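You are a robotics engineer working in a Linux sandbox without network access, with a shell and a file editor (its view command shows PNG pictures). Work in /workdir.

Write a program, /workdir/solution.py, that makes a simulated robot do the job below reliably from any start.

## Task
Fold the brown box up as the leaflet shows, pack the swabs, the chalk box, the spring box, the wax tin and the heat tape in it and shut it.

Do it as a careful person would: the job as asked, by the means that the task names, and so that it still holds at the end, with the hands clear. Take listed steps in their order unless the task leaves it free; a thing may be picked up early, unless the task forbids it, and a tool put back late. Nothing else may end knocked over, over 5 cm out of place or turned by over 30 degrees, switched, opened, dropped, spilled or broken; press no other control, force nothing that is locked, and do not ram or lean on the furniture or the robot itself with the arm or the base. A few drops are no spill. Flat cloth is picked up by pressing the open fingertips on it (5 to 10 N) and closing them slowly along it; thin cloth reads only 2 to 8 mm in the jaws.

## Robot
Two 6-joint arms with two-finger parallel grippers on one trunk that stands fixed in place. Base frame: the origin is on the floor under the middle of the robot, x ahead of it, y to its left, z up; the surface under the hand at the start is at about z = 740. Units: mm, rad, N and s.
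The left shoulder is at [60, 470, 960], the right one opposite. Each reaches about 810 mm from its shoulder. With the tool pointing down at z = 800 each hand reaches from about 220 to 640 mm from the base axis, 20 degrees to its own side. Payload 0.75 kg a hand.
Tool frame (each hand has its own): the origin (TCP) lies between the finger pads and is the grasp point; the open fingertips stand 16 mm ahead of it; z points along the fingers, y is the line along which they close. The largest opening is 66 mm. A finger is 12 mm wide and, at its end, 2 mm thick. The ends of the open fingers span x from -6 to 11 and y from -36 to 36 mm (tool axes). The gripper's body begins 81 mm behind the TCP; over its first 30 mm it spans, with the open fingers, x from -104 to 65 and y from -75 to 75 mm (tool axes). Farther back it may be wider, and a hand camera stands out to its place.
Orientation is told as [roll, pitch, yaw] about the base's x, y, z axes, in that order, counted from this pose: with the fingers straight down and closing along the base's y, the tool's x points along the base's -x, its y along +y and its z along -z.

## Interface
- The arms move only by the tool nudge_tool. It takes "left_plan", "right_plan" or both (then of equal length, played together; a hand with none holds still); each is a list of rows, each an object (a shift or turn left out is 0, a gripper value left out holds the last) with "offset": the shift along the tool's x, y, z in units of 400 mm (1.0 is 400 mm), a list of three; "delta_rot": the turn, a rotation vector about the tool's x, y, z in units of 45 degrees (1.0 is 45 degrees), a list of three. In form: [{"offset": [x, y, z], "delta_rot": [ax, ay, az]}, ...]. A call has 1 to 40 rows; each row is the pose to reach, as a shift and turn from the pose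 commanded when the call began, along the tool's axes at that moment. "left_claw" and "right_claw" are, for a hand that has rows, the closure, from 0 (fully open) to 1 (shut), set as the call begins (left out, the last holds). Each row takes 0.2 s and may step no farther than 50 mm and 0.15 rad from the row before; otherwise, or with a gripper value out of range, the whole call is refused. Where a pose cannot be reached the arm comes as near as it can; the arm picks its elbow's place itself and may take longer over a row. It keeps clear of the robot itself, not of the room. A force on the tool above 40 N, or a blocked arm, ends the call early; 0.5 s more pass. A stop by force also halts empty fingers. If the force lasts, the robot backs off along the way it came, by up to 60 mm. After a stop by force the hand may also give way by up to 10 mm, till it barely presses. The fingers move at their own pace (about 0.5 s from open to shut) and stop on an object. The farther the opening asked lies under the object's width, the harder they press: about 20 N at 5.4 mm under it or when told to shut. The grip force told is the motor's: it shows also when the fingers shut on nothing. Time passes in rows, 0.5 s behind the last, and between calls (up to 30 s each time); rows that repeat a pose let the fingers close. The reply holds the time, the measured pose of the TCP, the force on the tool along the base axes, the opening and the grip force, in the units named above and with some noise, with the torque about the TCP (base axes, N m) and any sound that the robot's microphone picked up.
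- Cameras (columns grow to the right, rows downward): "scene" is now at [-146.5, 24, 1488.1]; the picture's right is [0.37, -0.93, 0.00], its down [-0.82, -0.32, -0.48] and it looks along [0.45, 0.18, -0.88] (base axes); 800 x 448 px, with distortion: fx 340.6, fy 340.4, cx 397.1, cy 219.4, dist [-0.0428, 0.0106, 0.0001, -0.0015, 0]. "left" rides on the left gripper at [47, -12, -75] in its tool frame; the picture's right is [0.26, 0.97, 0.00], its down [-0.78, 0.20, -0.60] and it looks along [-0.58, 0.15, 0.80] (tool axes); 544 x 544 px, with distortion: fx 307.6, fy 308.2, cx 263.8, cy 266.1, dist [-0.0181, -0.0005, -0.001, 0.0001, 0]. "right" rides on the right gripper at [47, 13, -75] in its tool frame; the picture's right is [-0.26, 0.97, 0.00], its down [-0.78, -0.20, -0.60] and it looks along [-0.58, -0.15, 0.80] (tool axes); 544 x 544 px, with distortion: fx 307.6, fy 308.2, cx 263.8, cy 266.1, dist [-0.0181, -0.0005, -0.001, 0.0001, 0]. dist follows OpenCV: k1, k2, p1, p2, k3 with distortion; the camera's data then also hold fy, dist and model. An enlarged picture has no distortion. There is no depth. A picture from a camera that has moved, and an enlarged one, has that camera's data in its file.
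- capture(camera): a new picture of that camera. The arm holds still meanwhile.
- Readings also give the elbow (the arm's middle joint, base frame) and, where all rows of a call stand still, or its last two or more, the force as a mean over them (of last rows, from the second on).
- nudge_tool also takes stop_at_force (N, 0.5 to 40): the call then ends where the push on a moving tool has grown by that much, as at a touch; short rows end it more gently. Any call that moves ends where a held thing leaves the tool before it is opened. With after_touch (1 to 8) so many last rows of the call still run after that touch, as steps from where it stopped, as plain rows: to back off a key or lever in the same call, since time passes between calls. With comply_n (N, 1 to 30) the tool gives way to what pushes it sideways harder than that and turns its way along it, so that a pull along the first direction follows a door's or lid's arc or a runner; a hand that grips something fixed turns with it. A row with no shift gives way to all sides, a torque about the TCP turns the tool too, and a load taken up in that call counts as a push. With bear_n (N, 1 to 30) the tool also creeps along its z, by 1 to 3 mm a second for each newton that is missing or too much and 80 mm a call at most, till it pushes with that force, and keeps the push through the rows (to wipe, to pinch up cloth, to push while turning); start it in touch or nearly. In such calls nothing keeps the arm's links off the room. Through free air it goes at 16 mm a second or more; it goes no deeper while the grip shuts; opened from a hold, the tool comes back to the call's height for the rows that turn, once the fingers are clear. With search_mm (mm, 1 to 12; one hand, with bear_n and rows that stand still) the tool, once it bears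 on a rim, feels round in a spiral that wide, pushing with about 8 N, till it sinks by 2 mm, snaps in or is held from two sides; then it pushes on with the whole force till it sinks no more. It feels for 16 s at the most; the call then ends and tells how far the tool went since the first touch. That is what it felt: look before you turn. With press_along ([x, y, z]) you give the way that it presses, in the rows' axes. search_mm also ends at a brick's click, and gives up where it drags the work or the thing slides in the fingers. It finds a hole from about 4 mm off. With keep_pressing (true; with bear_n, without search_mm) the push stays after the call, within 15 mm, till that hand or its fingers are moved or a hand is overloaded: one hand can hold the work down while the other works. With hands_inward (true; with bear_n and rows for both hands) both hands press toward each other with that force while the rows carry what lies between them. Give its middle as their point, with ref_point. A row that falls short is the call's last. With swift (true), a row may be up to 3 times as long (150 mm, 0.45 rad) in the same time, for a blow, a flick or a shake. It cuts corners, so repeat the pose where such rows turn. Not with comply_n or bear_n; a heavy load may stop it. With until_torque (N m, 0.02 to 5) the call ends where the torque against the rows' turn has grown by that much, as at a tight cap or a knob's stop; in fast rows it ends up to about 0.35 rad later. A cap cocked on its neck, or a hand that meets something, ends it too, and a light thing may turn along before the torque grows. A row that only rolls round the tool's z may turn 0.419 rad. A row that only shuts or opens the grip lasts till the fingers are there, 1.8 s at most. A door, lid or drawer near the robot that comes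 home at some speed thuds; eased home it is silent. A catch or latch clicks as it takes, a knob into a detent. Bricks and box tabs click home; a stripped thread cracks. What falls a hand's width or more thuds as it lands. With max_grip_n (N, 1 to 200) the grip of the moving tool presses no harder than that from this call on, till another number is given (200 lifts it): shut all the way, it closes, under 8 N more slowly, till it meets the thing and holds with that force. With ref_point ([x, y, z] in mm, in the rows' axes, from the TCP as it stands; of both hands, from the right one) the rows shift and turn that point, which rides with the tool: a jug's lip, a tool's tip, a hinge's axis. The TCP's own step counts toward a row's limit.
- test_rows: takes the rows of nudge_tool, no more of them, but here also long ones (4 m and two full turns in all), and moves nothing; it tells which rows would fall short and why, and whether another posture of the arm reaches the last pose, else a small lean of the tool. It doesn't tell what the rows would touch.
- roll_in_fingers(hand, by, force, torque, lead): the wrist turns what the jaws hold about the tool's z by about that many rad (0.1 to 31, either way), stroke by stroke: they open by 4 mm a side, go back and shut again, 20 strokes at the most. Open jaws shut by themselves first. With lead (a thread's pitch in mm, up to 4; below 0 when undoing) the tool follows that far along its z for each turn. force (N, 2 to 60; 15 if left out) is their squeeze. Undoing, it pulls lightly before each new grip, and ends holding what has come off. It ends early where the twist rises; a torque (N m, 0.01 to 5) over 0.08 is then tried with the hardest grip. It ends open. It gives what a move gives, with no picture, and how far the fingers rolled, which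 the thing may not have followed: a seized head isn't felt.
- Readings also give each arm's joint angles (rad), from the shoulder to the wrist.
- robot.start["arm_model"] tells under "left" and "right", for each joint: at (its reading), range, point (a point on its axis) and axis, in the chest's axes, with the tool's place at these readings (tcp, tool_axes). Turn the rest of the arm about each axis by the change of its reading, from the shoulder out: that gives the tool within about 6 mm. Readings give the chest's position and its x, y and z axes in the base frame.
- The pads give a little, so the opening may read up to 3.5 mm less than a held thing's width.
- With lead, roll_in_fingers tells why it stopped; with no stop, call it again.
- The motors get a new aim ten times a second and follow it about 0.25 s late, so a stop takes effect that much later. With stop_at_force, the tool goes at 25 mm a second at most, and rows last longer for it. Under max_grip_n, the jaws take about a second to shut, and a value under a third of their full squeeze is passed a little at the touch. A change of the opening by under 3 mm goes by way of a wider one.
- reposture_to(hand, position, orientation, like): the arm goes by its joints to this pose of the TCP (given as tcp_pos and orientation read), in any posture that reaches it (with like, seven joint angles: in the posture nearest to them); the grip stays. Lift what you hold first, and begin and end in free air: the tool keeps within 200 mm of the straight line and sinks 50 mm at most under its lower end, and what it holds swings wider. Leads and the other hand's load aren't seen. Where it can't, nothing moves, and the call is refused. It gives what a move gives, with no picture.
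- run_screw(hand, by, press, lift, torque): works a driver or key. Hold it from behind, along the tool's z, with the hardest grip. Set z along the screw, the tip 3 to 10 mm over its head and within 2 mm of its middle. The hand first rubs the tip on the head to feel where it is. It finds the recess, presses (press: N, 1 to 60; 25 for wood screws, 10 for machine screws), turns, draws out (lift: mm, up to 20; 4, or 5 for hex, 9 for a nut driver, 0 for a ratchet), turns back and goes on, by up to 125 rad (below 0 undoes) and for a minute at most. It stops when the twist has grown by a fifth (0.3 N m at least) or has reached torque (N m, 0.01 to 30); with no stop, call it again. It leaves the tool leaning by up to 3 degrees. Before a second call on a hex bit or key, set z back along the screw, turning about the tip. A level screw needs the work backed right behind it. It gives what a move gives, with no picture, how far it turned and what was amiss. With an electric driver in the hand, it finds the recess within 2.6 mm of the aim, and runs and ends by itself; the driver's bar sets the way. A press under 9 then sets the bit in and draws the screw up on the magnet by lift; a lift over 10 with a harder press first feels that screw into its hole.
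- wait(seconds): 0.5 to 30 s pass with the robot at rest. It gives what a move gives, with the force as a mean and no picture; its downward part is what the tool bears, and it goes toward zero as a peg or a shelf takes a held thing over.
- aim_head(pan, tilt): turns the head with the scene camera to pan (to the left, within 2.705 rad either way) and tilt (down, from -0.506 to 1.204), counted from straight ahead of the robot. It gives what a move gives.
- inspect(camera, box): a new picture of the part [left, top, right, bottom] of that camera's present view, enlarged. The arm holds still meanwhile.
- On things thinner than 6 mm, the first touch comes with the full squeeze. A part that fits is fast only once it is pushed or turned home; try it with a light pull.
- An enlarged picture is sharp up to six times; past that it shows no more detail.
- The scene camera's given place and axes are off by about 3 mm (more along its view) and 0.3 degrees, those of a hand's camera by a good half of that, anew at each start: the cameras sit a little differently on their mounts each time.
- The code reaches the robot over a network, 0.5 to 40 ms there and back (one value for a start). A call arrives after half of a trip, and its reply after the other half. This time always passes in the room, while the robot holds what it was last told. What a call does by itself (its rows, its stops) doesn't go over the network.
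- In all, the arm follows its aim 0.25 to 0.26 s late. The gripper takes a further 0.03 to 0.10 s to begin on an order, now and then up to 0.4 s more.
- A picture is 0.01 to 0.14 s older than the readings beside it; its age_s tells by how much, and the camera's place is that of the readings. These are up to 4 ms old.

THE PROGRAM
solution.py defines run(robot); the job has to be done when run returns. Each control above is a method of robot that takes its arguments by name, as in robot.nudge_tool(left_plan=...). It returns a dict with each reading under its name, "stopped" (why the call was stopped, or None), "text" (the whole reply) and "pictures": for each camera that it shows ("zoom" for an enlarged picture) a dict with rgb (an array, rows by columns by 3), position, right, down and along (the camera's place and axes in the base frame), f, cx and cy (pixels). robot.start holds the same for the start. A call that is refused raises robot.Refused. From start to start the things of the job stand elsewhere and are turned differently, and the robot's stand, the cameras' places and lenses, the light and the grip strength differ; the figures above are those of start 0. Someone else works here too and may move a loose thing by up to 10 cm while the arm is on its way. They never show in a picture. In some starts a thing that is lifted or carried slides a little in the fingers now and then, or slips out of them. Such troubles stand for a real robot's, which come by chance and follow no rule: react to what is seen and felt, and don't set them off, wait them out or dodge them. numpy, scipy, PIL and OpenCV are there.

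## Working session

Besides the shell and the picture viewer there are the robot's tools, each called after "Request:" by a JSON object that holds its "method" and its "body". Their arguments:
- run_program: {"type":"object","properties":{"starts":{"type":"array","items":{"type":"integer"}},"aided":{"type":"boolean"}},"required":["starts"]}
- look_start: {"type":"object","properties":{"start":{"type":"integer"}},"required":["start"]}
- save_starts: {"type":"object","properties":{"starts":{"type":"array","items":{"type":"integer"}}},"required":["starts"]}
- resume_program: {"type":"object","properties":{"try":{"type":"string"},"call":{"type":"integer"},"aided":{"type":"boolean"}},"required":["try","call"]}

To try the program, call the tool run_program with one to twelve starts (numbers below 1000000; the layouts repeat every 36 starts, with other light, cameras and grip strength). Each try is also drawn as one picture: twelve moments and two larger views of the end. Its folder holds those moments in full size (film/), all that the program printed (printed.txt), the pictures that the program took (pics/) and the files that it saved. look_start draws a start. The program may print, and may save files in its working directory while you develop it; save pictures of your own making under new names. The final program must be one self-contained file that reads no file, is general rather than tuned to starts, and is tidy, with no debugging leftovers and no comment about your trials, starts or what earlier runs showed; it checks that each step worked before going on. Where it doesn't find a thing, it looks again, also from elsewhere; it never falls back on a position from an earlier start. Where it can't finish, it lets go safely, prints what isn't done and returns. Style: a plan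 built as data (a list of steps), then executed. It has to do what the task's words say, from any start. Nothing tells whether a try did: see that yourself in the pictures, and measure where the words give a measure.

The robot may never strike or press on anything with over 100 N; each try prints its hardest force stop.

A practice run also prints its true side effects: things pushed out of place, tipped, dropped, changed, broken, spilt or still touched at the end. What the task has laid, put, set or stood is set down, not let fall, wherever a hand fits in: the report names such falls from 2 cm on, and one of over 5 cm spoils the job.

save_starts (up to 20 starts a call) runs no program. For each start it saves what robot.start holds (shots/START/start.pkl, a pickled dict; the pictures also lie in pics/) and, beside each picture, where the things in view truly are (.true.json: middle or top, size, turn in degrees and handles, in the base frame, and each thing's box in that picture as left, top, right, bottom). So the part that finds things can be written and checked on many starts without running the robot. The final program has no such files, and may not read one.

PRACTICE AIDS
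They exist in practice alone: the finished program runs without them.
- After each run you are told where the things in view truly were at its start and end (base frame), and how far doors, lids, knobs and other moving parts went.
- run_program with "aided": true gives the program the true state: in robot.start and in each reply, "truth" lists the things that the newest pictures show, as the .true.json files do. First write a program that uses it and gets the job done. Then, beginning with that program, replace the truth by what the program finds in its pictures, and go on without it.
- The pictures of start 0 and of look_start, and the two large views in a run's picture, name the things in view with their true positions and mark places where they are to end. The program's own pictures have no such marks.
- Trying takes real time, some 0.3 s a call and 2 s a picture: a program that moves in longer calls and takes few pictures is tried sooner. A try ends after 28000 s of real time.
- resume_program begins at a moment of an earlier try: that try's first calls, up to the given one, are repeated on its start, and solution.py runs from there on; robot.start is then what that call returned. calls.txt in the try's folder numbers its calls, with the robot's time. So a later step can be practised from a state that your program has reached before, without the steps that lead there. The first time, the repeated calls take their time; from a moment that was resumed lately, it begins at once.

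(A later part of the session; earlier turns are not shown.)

Request:
{"method": "run_program", "body": {"starts": [0,1,2,4,5,7], "aided": true}}

```text
start 0: the program ran to its end; ended at 685 s after 388 calls; force stops 1, the hardest at 40 N; side effects: none; picture: runs/079_start0/film.png
truly, at the start (base frame, mm): brown box middle [372.0, -133.0, 741.0], turned 162.0 degrees; swabs middle [421.0, 138.0, 750.0], turned -171.0 degrees; brown box inside top [372.0, -135.0, 743.0], turned 162.0 degrees; chalk box middle [290.0, 211.0, 749.0], turned 11.0 degrees; spring box middle [567.0, -3.0, 750.0], turned 16.0 degrees; wax tin middle [535.0, 100.0, 750.0], turned 59.0 degrees; heat tape middle [580.0, 225.0, 749.0], turned -55.0 degrees; brown box right side middle [248.0, -92.0, 741.0], turned to 0.0 degrees (shut 90.0, open 0.0); brown box right front ear middle [287.0, 24.0, 741.0], turned to -0.0 degrees (shut 90.0, open 0.0); brown box right back ear middle [211.0, -206.0, 741.0], turned to 0.0 degrees (shut 90.0, open 0.0); brown box front wall middle [410.0, -18.0, 741.0], turned to -0.0 degrees (shut 90.0, open 0.0); brown box back wall middle [334.0, -248.0, 741.0], turned to 0.0 degrees (shut 90.0, open 0.0); brown box wall top middle [419.0, 7.0, 741.0], turned to -0.0 degrees (shut 90.0, open 0.0); brown box inner wall middle [428.0, 33.0, 741.0], turned to 0.0 degrees (shut 90.0, open 0.0); brown box left side middle [496.0, -174.0, 741.0], turned to 0.0 degrees (shut 90.0, open 0.0); brown box right lid wing middle [182.0, -322.0, 741.0], turned to 0.0 degrees (shut 90.0, open 0.0)
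truly, at the end (base frame, mm): brown box middle [382.0, -46.0, 741.0], turned 179.0 degrees; swabs middle [441.0, 83.0, 750.0], turned 180.0 degrees; brown box inside top [382.0, -48.0, 743.0], turned 179.0 degrees; chalk box middle [290.0, 211.0, 749.0], turned 11.0 degrees; spring box middle [613.0, 98.0, 750.0], turned 16.0 degrees; wax tin middle [289.0, 305.0, 750.0], turned 53.0 degrees; heat tape middle [580.0, 225.0, 749.0], turned -55.0 degrees; brown box lid flap middle [374.0, -394.0, 742.0], turned to 0.0 degrees (shut 90.0, open 0.0); cross bar middle [352.0, 605.0, 749.0], turned 1.0 degrees; spacer block middle [525.0, 608.0, 751.0], turned -3.0 degrees; baby sleeve middle [371.0, 673.0, 746.0], turned -91.0 degrees; brown box lid middle [377.0, -283.0, 741.0], turned to -0.0 degrees (shut 90.0, open 0.0); brown box left lid wing middle [497.0, -288.0, 742.0], turned to 0.3 degrees (shut 90.0, open 0.0); brown box right lid wing middle [256.0, -283.0, 742.0], turned to 0.3 degrees (shut 90.0, open 0.0); brown box back wall middle [379.0, -167.0, 741.0], turned to 0.0 degrees (shut 90.0, open 0.0); brown box left back ear middle [460.0, -141.0, 767.0], turned to 90.9 degrees (shut 90.0, open 0.0)
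truly, parts that move: brown box right side turns from 90 (shut) to 0 (open) degrees: 0 at the start, 0 to 154.2 on the way, 89.7 at the end; brown box right front ear turns from 90 (shut) to 0 (open) degrees: -0 at the start, -51.1 to 155.8 on the way, 91.3 at the end; brown box right back ear turns from 90 (shut) to 0 (open) degrees: 0 at the start, -51.6 to 154.5 on the way, 89.6 at the end; brown box front wall turns from 90 (shut) to 0 (open) degrees: -0 at the start, -2.8 to 91.3 on the way, 52.9 at the end; brown box back wall turns from 90 (shut) to 0 (open) degrees: 0 at the start, -0.8 to 1 on the way, 0 at the end; brown box wall top turns from 90 (shut) to 0 (open) degrees: -0 at the start, -1.1 to 97.9 on the way, 26.4 at the end; brown box inner wall turns from 90 (shut) to 0 (open) degrees: 0 at the start, 0 to 82.3 on the way, 36.3 at the end; brown box left side turns from 90 (shut) to 0 (open) degrees: 0 at the start, 0 to 150 on the way, 87.6 at the end
Could not roll it over: the inner wall does not lie against the ears.
Could not roll it over: a move ended early: stopped in row 4 (left hand): the force on the tool passed its limit at 40 N (the readings are from after 
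Could not roll it over: the inner wall does not lie against the ears.
Could not roll it over: the inner wall does not lie against the ears.
FAILED 12 roll it over B382,-46,741,-1 t0 nS=90 FW=91 WT=26 IW=36 nF=94 fF=94 nB=90 fB=91

start 1: the program ran to its end; ended at 864 s after 485 calls; force stops 0; side effects: none; picture: runs/079_start1/film.png
truly, at the start (base frame, mm): brown box middle [411.0, -210.0, 741.0], turned 170.0 degrees; swabs middle [394.0, 64.0, 750.0], turned 95.0 degrees; brown box inside top [411.0, -212.0, 743.0], turned 170.0 degrees; chalk box middle [495.0, 63.0, 749.0], turned -179.0 degrees; spring box middle [440.0, 196.0, 750.0], turned 89.0 degrees; wax tin middle [574.0, 146.0, 750.0], turned -84.0 degrees; heat tape middle [319.0, 127.0, 749.0], turned 47.0 degrees; brown box right side middle [282.0, -188.0, 741.0], turned to 0.0 degrees (shut 90.0, open 0.0); brown box right front ear middle [304.0, -67.0, 741.0], turned to -0.0 degrees (shut 90.0, open 0.0); brown box back wall middle [390.0, -329.0, 741.0], turned to -0.0 degrees (shut 90.0, open 0.0); brown box inner wall middle [442.0, -38.0, 741.0], turned to 0.0 degrees (shut 90.0, open 0.0); brown box front wall middle [432.0, -92.0, 741.0], turned to -0.0 degrees (shut 90.0, open 0.0); brown box right back ear middle [262.0, -306.0, 741.0], turned to 0.0 degrees (shut 90.0, open 0.0); brown box wall top middle [437.0, -65.0, 741.0], turned to -0.0 degrees (shut 90.0, open 0.0); brown box left side middle [540.0, -233.0, 741.0], turned to 0.0 degrees (shut 90.0, open 0.0); brown box left back ear middle [518.0, -352.0, 741.0], turned to 0.0 degrees (shut 90.0, open 0.0)
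truly, at the end (base frame, mm): brown box middle [373.0, -35.0, 741.0], turned -180.0 degrees; brown box inside top [373.0, -37.0, 743.0], turned -180.0 degrees; cross bar middle [402.0, 555.0, 749.0], turned 1.0 degrees; baby sleeve middle [421.0, 623.0, 746.0], turned -91.0 degrees; spacer block middle [575.0, 558.0, 751.0], turned -3.0 degrees; brown box back wall middle [373.0, -132.0, 766.0], turned to 90.5 degrees (shut 90.0, open 0.0)
truly, parts that move: brown box right side turns from 90 (shut) to 0 (open) degrees: 0 at the start, 0 to 151.1 on the way, 89.4 at the end; brown box right front ear turns from 90 (shut) to 0 (open) degrees: -0 at the start, -38.6 to 155.1 on the way, 89.6 at the end; brown box back wall turns from 90 (shut) to 0 (open) degrees: -0 at the start, -1.5 to 90.5 on the way, 90.5 at the end; brown box inner wall turns from 90 (shut) to 0 (open) degrees: 0 at the start, 0 to 108 on the way, 92.6 at the end; brown box front wall turns from 90 (shut) to 0 (open) degrees: -0 at the start, -3.7 to 90.5 on the way, 89.4 at the end; brown box right back ear turns from 90 (shut) to 0 (open) degrees: 0 at the start, -39.1 to 154.2 on the way, 89.9 at the end; brown box wall top turns from 90 (shut) to 0 (open) degrees: -0 at the start, -0.2 to 97.9 on the way, 86.5 at the end; brown box left side turns from 90 (shut) to 0 (open) degrees: 0 at the start, 0 to 150 on the way, 89.4 at the end
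DONE B373,-35,741,0 t0 BW=90

start 2: the program ran to its end; ended at 864 s after 503 calls; force stops 0; side effects: none; picture: runs/079_start2/film.png
truly, at the start (base frame, mm): brown box middle [438.0, -260.0, 741.0], turned -175.0 degrees; swabs middle [284.0, 151.0, 750.0], turned 89.0 degrees; brown box inside top [438.0, -262.0, 743.0], turned -175.0 degrees; chalk box middle [489.0, 22.0, 749.0], turned 142.0 degrees; spring box middle [616.0, -49.0, 750.0], turned 164.0 degrees; wax tin middle [305.0, 2.0, 750.0], turned -72.0 degrees; heat tape middle [393.0, 1.0, 749.0], turned 23.0 degrees; brown box inner wall middle [422.0, -86.0, 741.0], turned to 0.0 degrees (shut 90.0, open 0.0); brown box right side middle [308.0, -271.0, 741.0], turned to 0.0 degrees (shut 90.0, open 0.0); brown box right front ear middle [297.0, -149.0, 741.0], turned to -0.0 degrees (shut 90.0, open 0.0); brown box front wall middle [427.0, -140.0, 741.0], turned to -0.0 degrees (shut 90.0, open 0.0); brown box wall top middle [425.0, -112.0, 741.0], turned to -0.0 degrees (shut 90.0, open 0.0); brown box right back ear middle [318.0, -391.0, 741.0], turned to 0.0 degrees (shut 90.0, open 0.0); brown box back wall middle [448.0, -380.0, 741.0], turned to -0.0 degrees (shut 90.0, open 0.0); brown box left side middle [568.0, -248.0, 741.0], turned to 0.0 degrees (shut 90.0, open 0.0); brown box left front ear middle [557.0, -126.0, 741.0], turned to -0.0 degrees (shut 90.0, open 0.0)
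truly, at the end (base frame, mm): brown box middle [377.0, -40.0, 741.0], turned 180.0 degrees; swabs middle [372.0, -17.0, 753.0], turned 98.0 degrees; brown box inside top [377.0, -42.0, 743.0], turned 180.0 degrees; chalk box middle [431.0, -6.0, 752.0], turned 180.0 degrees; spring box middle [616.0, -49.0, 750.0], turned 164.0 degrees; wax tin middle [505.0, 197.0, 750.0], turned 2.0 degrees; heat tape middle [355.0, 133.0, 749.0], turned 59.0 degrees; brown box lid flap middle [375.0, -333.0, 859.0], turned to 98.0 degrees (shut 90.0, open 0.0); cross bar middle [352.0, 505.0, 749.0], turned 1.0 degrees; brown box lid middle [376.0, -262.0, 802.0], turned to 1.7 degrees (shut 90.0, open 0.0); baby sleeve middle [371.0, 573.0, 746.0], turned -91.0 degrees; brown box left lid wing middle [478.0, -258.0, 821.0], turned to 89.0 degrees (shut 90.0, open 0.0); brown box right lid wing middle [265.0, -257.0, 819.0], turned to 62.6 degrees (shut 90.0, open 0.0); spacer block middle [525.0, 508.0, 751.0], turned -3.0 degrees; brown box back wall middle [376.0, -159.0, 752.0], turned to 24.7 degrees (shut 90.0, open 0.0); brown box left back ear middle [456.0, -134.0, 766.0], turned to 90.0 degrees (shut 90.0, open 0.0)
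truly, parts that move: brown box inner wall turns from 90 (shut) to 0 (open) degrees: 0 at the start, 0 to 109.1 on the way, 92.5 at the end; brown box right side turns from 90 (shut) to 0 (open) degrees: 0 at the start, 0 to 151.1 on the way, 89.2 at the end; brown box right front ear turns from 90 (shut) to 0 (open) degrees: -0 at the start, -38.7 to 154.5 on the way, 89.6 at the end; brown box front wall turns from 90 (shut) to 0 (open) degrees: -0 at the start, -2.8 to 90.6 on the way, 89.4 at the end; brown box wall top turns from 90 (shut) to 0 (open) degrees: -0 at the start, -0.2 to 98 on the way, 86.7 at the end; brown box right back ear turns from 90 (shut) to 0 (open) degrees: 0 at the start, -39.2 to 154.3 on the way, 89.9 at the end; brown box back wall turns from 90 (shut) to 0 (open) degrees: -0 at the start, -1.4 to 24.7 on the way, 24.7 at the end; brown box left side turns from 90 (shut) to 0 (open) degrees: 0 at the start, 0 to 150.4 on the way, 89.1 at the end
Could not pack the chalk box: the chalk box is nowhere to be seen.
Could not pack the chalk box: the chalk box is nowhere to be seen.
Could not pack the chalk box: the chalk box is nowhere to be seen.
Could not pack the chalk box: the chalk box is nowhere to be seen.
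FAILED 21 pack the chalk box B377,-40,741,0 t0 nS=89 fS=89 FW=89 WT=87 IW=92 nF=90 fF=90 nB=90 flap=98

start 4: the program ran to its end; ended at 914 s after 511 calls; force stops 0; side effects: none; picture: runs/079_start4/film.png
truly, at the start (base frame, mm): brown box middle [424.0, -106.0, 741.0], turned 162.0 degrees; swabs middle [457.0, 245.0, 750.0], turned 59.0 degrees; brown box inside top [423.0, -108.0, 743.0], turned 162.0 degrees; chalk box middle [617.0, 123.0, 749.0], turned -96.0 degrees; spring box middle [348.0, 215.0, 750.0], turned -101.0 degrees; wax tin middle [503.0, 141.0, 750.0], turned 86.0 degrees; heat tape middle [318.0, 137.0, 749.0], turned 179.0 degrees; brown box right front ear middle [338.0, 51.0, 741.0], turned to -0.0 degrees (shut 90.0, open 0.0); brown box inner wall middle [478.0, 60.0, 741.0], turned to 0.0 degrees (shut 90.0, open 0.0); brown box wall top middle [470.0, 35.0, 741.0], turned to -0.0 degrees (shut 90.0, open 0.0); brown box front wall middle [461.0, 9.0, 741.0], turned to -0.0 degrees (shut 90.0, open 0.0); brown box right side middle [299.0, -65.0, 741.0], turned to 0.0 degrees (shut 90.0, open 0.0); brown box right back ear middle [262.0, -180.0, 741.0], turned to 0.0 degrees (shut 90.0, open 0.0); brown box back wall middle [386.0, -221.0, 741.0], turned to -0.0 degrees (shut 90.0, open 0.0); brown box right lid wing middle [235.0, -296.0, 741.0], turned to 0.0 degrees (shut 90.0, open 0.0); brown box left front ear middle [586.0, -30.0, 741.0], turned to -0.0 degrees (shut 90.0, open 0.0)
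truly, at the end (base frame, mm): brown box middle [376.0, -45.0, 741.0], turned 179.0 degrees; swabs middle [369.0, -23.0, 753.0], turned -83.0 degrees; brown box inside top [376.0, -46.0, 743.0], turned 179.0 degrees; chalk box middle [433.0, -10.0, 752.0], turned 0.0 degrees; spring box middle [327.0, -90.0, 753.0], turned -91.0 degrees; wax tin middle [412.0, -95.0, 753.0], turned 40.0 degrees; heat tape middle [315.0, -15.0, 752.0], turned -122.0 degrees; brown box lid flap middle [373.0, -338.0, 859.0], turned to 99.0 degrees (shut 90.0, open 0.0); brown box lid middle [374.0, -266.0, 803.0], turned to -1.9 degrees (shut 90.0, open 0.0); brown box left lid wing middle [476.0, -262.0, 821.0], turned to 89.0 degrees (shut 90.0, open 0.0); brown box right lid wing middle [263.0, -261.0, 820.0], turned to 62.5 degrees (shut 90.0, open 0.0); cross bar middle [402.0, 655.0, 749.0], turned 1.0 degrees; baby sleeve middle [421.0, 723.0, 746.0], turned -91.0 degrees; spacer block middle [575.0, 658.0, 751.0], turned -3.0 degrees; brown box back wall middle [375.0, -163.0, 753.0], turned to 27.4 degrees (shut 90.0, open 0.0); brown box left back ear middle [455.0, -138.0, 766.0], turned to 90.0 degrees (shut 90.0, open 0.0)
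truly, parts that move: brown box right front ear turns from 90 (shut) to 0 (open) degrees: -0 at the start, -44.6 to 155.2 on the way, 89.6 at the end; brown box inner wall turns from 90 (shut) to 0 (open) degrees: 0 at the start, 0 to 108.9 on the way, 86.2 at the end; brown box wall top turns from 90 (shut) to 0 (open) degrees: -0 at the start, -0.2 to 97.9 on the way, 93 at the end; brown box front wall turns from 90 (shut) to 0 (open) degrees: -0 at the start, -2.2 to 90.6 on the way, 89.4 at the end; brown box right side turns from 90 (shut) to 0 (open) degrees: 0 at the start, 0 to 152.7 on the way, 89.8 at the end; brown box right back ear turns from 90 (shut) to 0 (open) degrees: 0 at the start, -45 to 154.2 on the way, 89.9 at the end; brown box back wall turns from 90 (shut) to 0 (open) degrees: -0 at the start, -1 to 27.4 on the way, 27.4 at the end; brown box right lid wing turns from 90 (shut) to 0 (open) degrees: 0 at the start, 0 to 108.4 on the way, 62.5 at the end
Could not shut the lid: the right hand cannot reach [ 315. -351.  789.].
Could not shut the lid: the right hand cannot reach [ 315. -348.  789.].
Could not shut the lid: the right hand cannot reach [ 315. -346.  789.].
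Could not shut the lid: the right hand cannot reach [ 315. -345.  789.].
FAILED 25 shut the lid B376,-46,741,-1 t0 nS=90 fS=90 FW=90 WT=93 IW=86 nF=90 fF=91 flap=99 nW=62

start 5: the program ran to its end; ended at 867 s after 489 calls; force stops 0; side effects: none; picture: runs/079_start5/film.png
truly, at the start (base frame, mm): brown box middle [476.0, -180.0, 741.0], turned 164.0 degrees; swabs middle [436.0, 130.0, 750.0], turned -91.0 degrees; brown box inside top [475.0, -182.0, 743.0], turned 164.0 degrees; chalk box middle [488.0, 312.0, 749.0], turned -1.0 degrees; spring box middle [576.0, 244.0, 750.0], turned 15.0 degrees; wax tin middle [341.0, 58.0, 750.0], turned 22.0 degrees; heat tape middle [360.0, 177.0, 749.0], turned -153.0 degrees; brown box right side middle [350.0, -145.0, 741.0], turned to 0.0 degrees (shut 90.0, open 0.0); brown box right front ear middle [383.0, -27.0, 741.0], turned to -0.0 degrees (shut 90.0, open 0.0); brown box front wall middle [509.0, -64.0, 741.0], turned to -0.0 degrees (shut 90.0, open 0.0); brown box right back ear middle [317.0, -260.0, 741.0], turned to 0.0 degrees (shut 90.0, open 0.0); brown box wall top middle [516.0, -37.0, 741.0], turned to -0.0 degrees (shut 90.0, open 0.0); brown box inner wall middle [523.0, -12.0, 741.0], turned to 0.0 degrees (shut 90.0, open 0.0); brown box back wall middle [443.0, -296.0, 741.0], turned to -0.0 degrees (shut 90.0, open 0.0); brown box left side middle [601.0, -216.0, 741.0], turned to 0.0 degrees (shut 90.0, open 0.0); brown box left front ear middle [635.0, -98.0, 741.0], turned to -0.0 degrees (shut 90.0, open 0.0)
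truly, at the end (base frame, mm): brown box middle [388.0, -32.0, 741.0], turned -178.0 degrees; brown box inside top [388.0, -33.0, 743.0], turned -178.0 degrees; cross bar middle [402.0, 655.0, 749.0], turned 1.0 degrees; baby sleeve middle [421.0, 723.0, 746.0], turned -91.0 degrees; spacer block middle [575.0, 658.0, 751.0], turned -3.0 degrees
truly, parts that move: brown box right side turns from 90 (shut) to 0 (open) degrees: 0 at the start, 0 to 149.9 on the way, 89.4 at the end; brown box right front ear turns from 90 (shut) to 0 (open) degrees: -0 at the start, -34.6 to 154.9 on the way, 89.6 at the end; brown box front wall turns from 90 (shut) to 0 (open) degrees: -0 at the start, -1 to 90.6 on the way, 89.4 at the end; brown box right back ear turns from 90 (shut) to 0 (open) degrees: 0 at the start, -35.1 to 155.7 on the way, 90.1 at the end; brown box wall top turns from 90 (shut) to 0 (open) degrees: -0 at the start, -0.2 to 97.9 on the way, 87.7 at the end; brown box inner wall turns from 90 (shut) to 0 (open) degrees: 0 at the start, 0 to 109 on the way, 91.4 at the end; brown box back wall turns from 90 (shut) to 0 (open) degrees: -0 at the start, -1.1 to 24.4 on the way, 24 at the end; brown box left side turns from 90 (shut) to 0 (open) degrees: 0 at the start, 0 to 150.2 on the way, 89.4 at the end
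DONE B388,-32,741,2 t0

start 7: the program ran to its end; ended at 955 s after 511 calls; force stops 0; side effects: none; picture: runs/079_start7/film.png
truly, at the start (base frame, mm): brown box middle [537.0, -267.0, 741.0], turned -180.0 degrees; swabs middle [292.0, 11.0, 750.0], turned 46.0 degrees; brown box inside top [537.0, -269.0, 743.0], turned -180.0 degrees; chalk box middle [405.0, -65.0, 749.0], turned 37.0 degrees; spring box middle [298.0, -229.0, 750.0], turned -38.0 degrees; wax tin middle [423.0, 90.0, 750.0], turned 114.0 degrees; heat tape middle [364.0, 200.0, 749.0], turned -49.0 degrees; brown box right back ear middle [407.0, -388.0, 741.0], turned to 0.0 degrees (shut 90.0, open 0.0); brown box back wall middle [538.0, -388.0, 741.0], turned to -0.0 degrees (shut 90.0, open 0.0); brown box right side middle [406.0, -268.0, 741.0], turned to 0.0 degrees (shut 90.0, open 0.0); brown box right lid wing middle [417.0, -507.0, 741.0], turned to 0.0 degrees (shut 90.0, open 0.0); brown box lid middle [538.0, -504.0, 741.0], turned to 0.0 degrees (shut 90.0, open 0.0); brown box right front ear middle [406.0, -145.0, 741.0], turned to -0.0 degrees (shut 90.0, open 0.0); brown box left back ear middle [668.0, -387.0, 741.0], turned to 0.0 degrees (shut 90.0, open 0.0); brown box front wall middle [537.0, -146.0, 741.0], turned to -0.0 degrees (shut 90.0, open 0.0); brown box left side middle [668.0, -267.0, 741.0], turned to 0.0 degrees (shut 90.0, open 0.0)
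truly, at the end (base frame, mm): brown box middle [382.0, -29.0, 741.0], turned -179.0 degrees; brown box inside top [382.0, -30.0, 743.0], turned -179.0 degrees; cross bar middle [352.0, 505.0, 749.0], turned 1.0 degrees; baby sleeve middle [371.0, 573.0, 746.0], turned -91.0 degrees; spacer block middle [525.0, 508.0, 751.0], turned -3.0 degrees
truly, parts that move: brown box right back ear turns from 90 (shut) to 0 (open) degrees: 0 at the start, -34.4 to 153.5 on the way, 89.9 at the end; brown box back wall turns from 90 (shut) to 0 (open) degrees: -0 at the start, -1.3 to 24 on the way, 23.8 at the end; brown box right side turns from 90 (shut) to 0 (open) degrees: 0 at the start, 0 to 149.8 on the way, 89.4 at the end; brown box right lid wing turns from 90 (shut) to 0 (open) degrees: 0 at the start, 0 to 108.4 on the way, 87.8 at the end; brown box lid turns from 90 (shut) to 0 (open) degrees: 0 at the start, -5.5 to 91.7 on the way, 91.7 at the end; brown box right front ear turns from 90 (shut) to 0 (open) degrees: -0 at the start, -33.9 to 154.5 on the way, 89.6 at the end; brown box left back ear turns from 90 (shut) to 0 (open) degrees: 0 at the start, -33 to 151.2 on the way, 89.9 at the end; brown box front wall turns from 90 (shut) to 0 (open) degrees: -0 at the start, -4.7 to 90.6 on the way, 89.4 at the end
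DONE B382,-29,741,1 t0
```

```bash
cd /workdir; ls; ls runs | tail -12; wc -l src/*.py dev/*.py; cat dev/lg.sh; cat dev/ld.py; cat dev/hooks.py; cat dev/e1.py
```

```text
dev
log.txt
mk.sh
pics
runs
shots
solution.py
src
start0
074_start3
074_start6
075_start23
076_start23
077_start23
078_start23
079_start0
079_start1
079_start2
079_start4
079_start5
079_start7
   130 src/s1_kin.py
   325 src/s2_arm.py
   277 src/s3_vision.py
   179 src/s4_job.py
   335 src/s5_fold.py
   172 src/s6_lid.py
   314 src/s7_things.py
    74 src/s8_plan.py
    98 dev/arm0.py
   118 dev/arm1.py
    65 dev/base0.py
    34 dev/dbg.py
    39 dev/dry.py
    14 dev/e1.py
     8 dev/ed.py
    54 dev/exp.py
   102 dev/hooks.py
    15 dev/ik1.py
    29 dev/ld.py
    34 dev/old_square.py
    14 dev/plot.py
    10 dev/pp.py
     9 dev/showlog.py
    26 dev/t1.py
    13 dev/t2.py
    24 dev/t3.py
    42 dev/vis0.py
  2554 total
# lg.sh run from_ckpt nlines
awk "/CHECKPOINT $2 /{f=1} f" /workdir/runs/$1/log.txt | sed -E 's/\[ +/[/g; s/ +\]/]/g; s/  +/ /g; s/,74[12],/,/; s/ t0//' | cut -c1-${4:-150} | head -$3
"""from ld import * : the solution's names plus picture loaders"""
import sys,os,json,glob,pickle
os.makedirs('/tmp/dry',exist_ok=True)
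_src=''.join(open(f).read() for f in sorted(glob.glob('/workdir/src/s*.py')))+open('/workdir/dev/hooks.py').read()
DRY=True
exec(compile(_src,'/tmp/dry/sol.py','exec'),globals()); open('/tmp/dry/sol.py','w').write(_src)
print=builtins.print
def pic(f):
    p=json.load(open(f[:-4]+'.json')); p['rgb']=cv2.imread(f)[...,::-1]; return p
def view(f): return View(pic(f),'scene' if 'scene' in f or 'zoom' in f else 'left' if 'left' in f else 'right')
def sheet(ims,path='/tmp/a.jpg',h=300,W=1800):
    ims=[cv2.resize(np.clip(i,0,255).astype(np.uint8),None,fx=min(h/i.shape[0],W/i.shape[1]),fy=min(h/i.shape[0],W/i.shape[1]),interpolation=cv2.INTER_AREA) for i in ims]
    rows=[np.zeros((h,W,3),np.uint8)]; x=0
    for i in ims:
        if x+i.shape[1]>W: rows.append(rows[0]*0); x=0
        rows[-1][:min(h,i.shape[0]),x:x+i.shape[1]]=i[:h]; x+=i.shape[1]
    cv2.imwrite(path,np.vstack(rows)[...,::-1])
def masks(v):
    im=v.rgb*0.6; im[v.card]+=(90,0,0); im[v.table]+=(0,0,90)
    im=np.ascontiguousarray(np.clip(im,0,255).astype(np.uint8))
    for p in v.edges: cv2.circle(im,tuple(np.round(p).astype(int).tolist()),1,(0,255,0),-1)
    return im
def rec(f):
    r=pickle.load(open(f,'rb')); V=[]
    for d in r['views']:
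        g=d['given']; v=View(dict(position=g[0],right=g[1][:,0],down=g[1][:,1],along=g[1][:,2],f=d['f'],cx=d['c'][0],cy=d['c'][1],rgb=unblur(cv2.imdecode(d['jpg'],1),max(.8,d['f']/900))),d['camera'])
        v.place,v.axes=d['place'],d['axes']; V.append(v)
    r['views']=V; r['before']=Box(**r['before']); r['after']=Box(**r['after']); return r
def unblur(im,s): im=im.astype(np.float32); return np.clip(2*im-cv2.GaussianBlur(im,(0,0),s),0,255)
# ---- DEV
import builtins
def print(*a,**k):
    with open('log.txt','a') as f: builtins.print(*a,file=f)
    if str(a[0]).startswith(('FAILED','Not','DONE','Could')) or 'DRY' in globals(): builtins.print(' '.join(map(str,a))[:150+900*('DRY' in globals())])
import sys,pickle,os,re; sys.path.insert(0,'/workdir/dev')
from vis0 import true_box
np.set_printoptions(precision=1,suppress=True,linewidth=200)
SHORT={'right side':'nS','left side':'fS','front wall':'FW','back wall':'BW','wall top':'WT','inner wall':'IW','right front ear':'nF','left front ear':'fF','right back ear':'nB','left back ear':'fB','lid':'lid','lid flap':'flap','right lid wing':'nW','left lid wing':'fW'}
class D: n=0; t=0; truth=[]; ang={}; snaps=[]; log=[]; views=[]; box=None; verbose=False; things={}; shown={}; steps=0
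def tstr(full=False):
    if D.box is None: return ''
    return 'B%.0f,%.0f,%.0f,%.0f t%d '%(*D.box['centre'],wrap(D.box['yaw']+180),D.box['tilt'])+' '.join('%s=%.0f'%(k,v) for k,v in D.ang.items() if (abs(v)>1.5 if full else abs(v-D.shown.get(k,0))>1.5) and not D.shown.update({k:v}))
def st(tag,a): print(D.n,'%.0f'%D.t,tag,a.name[0],'e',a.pose[0]-a.aim[0],'z%.1f'%(a.pose[0][2]-740),'w',a.width,'F',np.round(a.force).astype(int),tstr())
class Spy:
    def __init__(s,robot): s.r=robot; s.start=robot.start; s.Refused=robot.Refused; s.note(robot.start)
    def note(s,r):
        D.t=r.get('time_s',D.t)
        if r.get('truth'):
            D.truth=r['truth']; D.ang={}
            for t in r['truth']:
                D.things[t['name']]=t
                if t['name']=='brown box': D.box=t
            for k,v in SHORT.items():
                for t in r['truth']:
                    if t['name'][10:]==k: D.ang[v]=t['now']
    def __getattr__(s,name):
        def f(**k):
            r=getattr(s.r,name)(**k); D.n+=1; s.note(r); D.last=r
            ex=[l for l in r.get('text','').split('\n') if re.search('sound|heard|short|click',l)]
            if r.get('stopped') or ex: print('!!',D.n,str(r.get('stopped'))[:90],str(ex)[:200])
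            return r
        return f
Arm.strain=0
_play0=Arm._play
def _play1(a,*p,**k):
    try: _play0(a,*p,**k)
    finally:
        D.log.append((D.n,a.name,a.q,a.goal,a.order,a.heading,a.force,a.width,a.run,a.push,a.strain,a.lost))
        if D.verbose:
            f=sys._getframe(1)
            while f.f_code.co_name in('move','stay','swing','travel','approach','settle','press','shift'): g=f; f=f.f_back
            st(f'{f.f_code.co_name}+{f.f_lineno-f.f_code.co_firstlineno}',a)
Arm._play=_play1
_look0=Rig.look
def _look1(*p,**k): v=_look0(*p,**k); D.views.append(v); return v
Rig.look=_look1
def tile(im,tag):
    s=min(533/im.shape[1],299/im.shape[0]); im=cv2.resize(im,None,fx=s,fy=s,interpolation=cv2.INTER_AREA)[:299,:533]; o=np.zeros((299,533,3),np.uint8); o[:im.shape[0],:im.shape[1]]=im
    cv2.putText(o,tag,(4,14),0,.5,(255,0,0),1,cv2.LINE_AA); D.snaps.append(o)
    k=(len(D.snaps)-1)//9; S=D.snaps[k*9:]; S=S+[o*0]*(-len(S)%3)
    cv2.imwrite(f'snaps{k}.jpg',np.vstack([np.hstack(S[i:i+3]) for i in range(0,len(S),3)])[...,::-1])
def snap(job,tag,P=None,span=133,cam='scene'):
    if cam=='scene':
        u,v=job.overview.project(P); u=np.clip(u,span/2,799-span/2); v=np.clip(v,span*.28,447-span*.28)
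        im=job.call('inspect',camera='scene',box=[int(u-span/2),int(v-span*.28),int(u+span/2),int(v+span*.28)])['pictures']['zoom']['rgb']
    else: im=job.call('capture',camera=cam)['pictures'][cam]['rgb'][40:400]
    tile(im,tag); 
def draw(v,box):
    im=np.clip(v.rgb,0,255).astype(np.uint8)
    for P,c in((v.edges,(255,0,0)),(v.silhouette(box)[1],(0,0,255))):
        for p in P: cv2.circle(im,tuple(np.round(p).astype(int).tolist()),1,c,-1)
    return im
class _P(pickle.Pickler):
    def persistent_id(s,o):
        if isinstance(o,Spy): return 'spy'
        if isinstance(o,type) and globals().get(o.__name__) is o and o.__module__==Arm.__module__: return o.__name__
def save(job,name):
    _P(open(name+'.pkl','wb')).dump((job,D.n,D.log,D.steps)); print('CHECKPOINT',name,D.n,'%.0f'%D.t,tstr(True))
def load(robot,path):
    spy=Spy(robot) if robot else None
    class U(pickle.Unpickler):
        def persistent_load(s,k): return spy if k=='spy' else globals()[k]
    job,D.n,D.log,D.steps=U(open('/workdir/runs/'+path+'.pkl','rb')).load(); return job
_track0=Job.track
def _track1(job,arm=None,unsure=(),unknown=()):
    n=len(D.views); b0=Box(job.box.pose,job.box.angles)
    try: return _track0(job,arm,unsure,unknown)
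    finally:
        V=D.views[n:]
        print(D.n,'%.0f'%D.t,'track',job.box.pose,' '.join('%s=%.0f/%.0f'%(''.join(w[0] for w in k.split()),job.box.angles[k],D.ang.get(MINE.get(k),np.nan)) for k in dict.fromkeys((*unknown,*unsure))),*[v.votes(job.box) for v in V],'|',tstr())
        if 'DRY' not in globals():
            pickle.dump(dict(views=[dict(jpg=cv2.imencode('.jpg',v.rgb.clip(0,255).astype(np.uint8),[1,96])[1],f=v.f,c=v.centre,place=v.place,axes=v.axes,given=v.given,camera=v.camera) for v in V],before=vars(b0),after=vars(job.box),truth={k:D.ang.get(v) for k,v in MINE.items()},unsure=unsure,unknown=unknown),open(f'tr{D.n:03d}.pkl','wb'))
        del D.views[:]
Job.track=_track1
MINE={k.replace('right','near').replace('left','far').replace('lid ',''):v for k,v in SHORT.items()}
_find0=Thing.find
def _find1(t,v,area):
    r=_find0(t,v,area); T=D.things.get(t.name)
    print(D.n,'find',t.name,v.camera,r and t.pose,'%.2f'%t.score,T and (T['centre'],T['yaw'],T['tilt']))
    return r
Thing.find=_find1
def steps(job,plan,upto=99):
    job.robot.note(job.robot.start)
    for k,step in list(enumerate(plan))[D.steps:upto]:
        try: carry_out(job,step)
        except Failed as e:
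            print('FAILED',k,e,tstr(True)); save(job,'fail')
            with suppress(Failed): stand_back(job)
            return
        D.steps=k+1; save(job,f'c{k+1}')
    print('DONE',tstr(True))
def run(robot):
    t=robot.start['time_s']; D.verbose=1
    if t<1: job=Job(Spy(robot))
    else:
        import glob
        key=np.r_[robot.start['left_joint angles'],robot.start['right_joint angles']][[0,1,3,4,5,6,7,8,10,11,12,13]]; C=[]
        for f in sorted(glob.glob('/workdir/runs/*/log.txt'))[-150:]:
            for m in re.finditer(r'CHECKPOINT (\w+) \d+ (\d+)',open(f).read()):
                if abs(int(m[2])-t)<1.1:
                    p=f.split('/')[-2]+'/'+m[1]
                    with suppress(Exception):
                        j=load(None,p); C.append((norm(np.r_[j.left.q,j.right.q]-key),p))
        print('DONE loading',min(C)); job=load(robot,min(C)[1])
    steps(job,PLAN)
```

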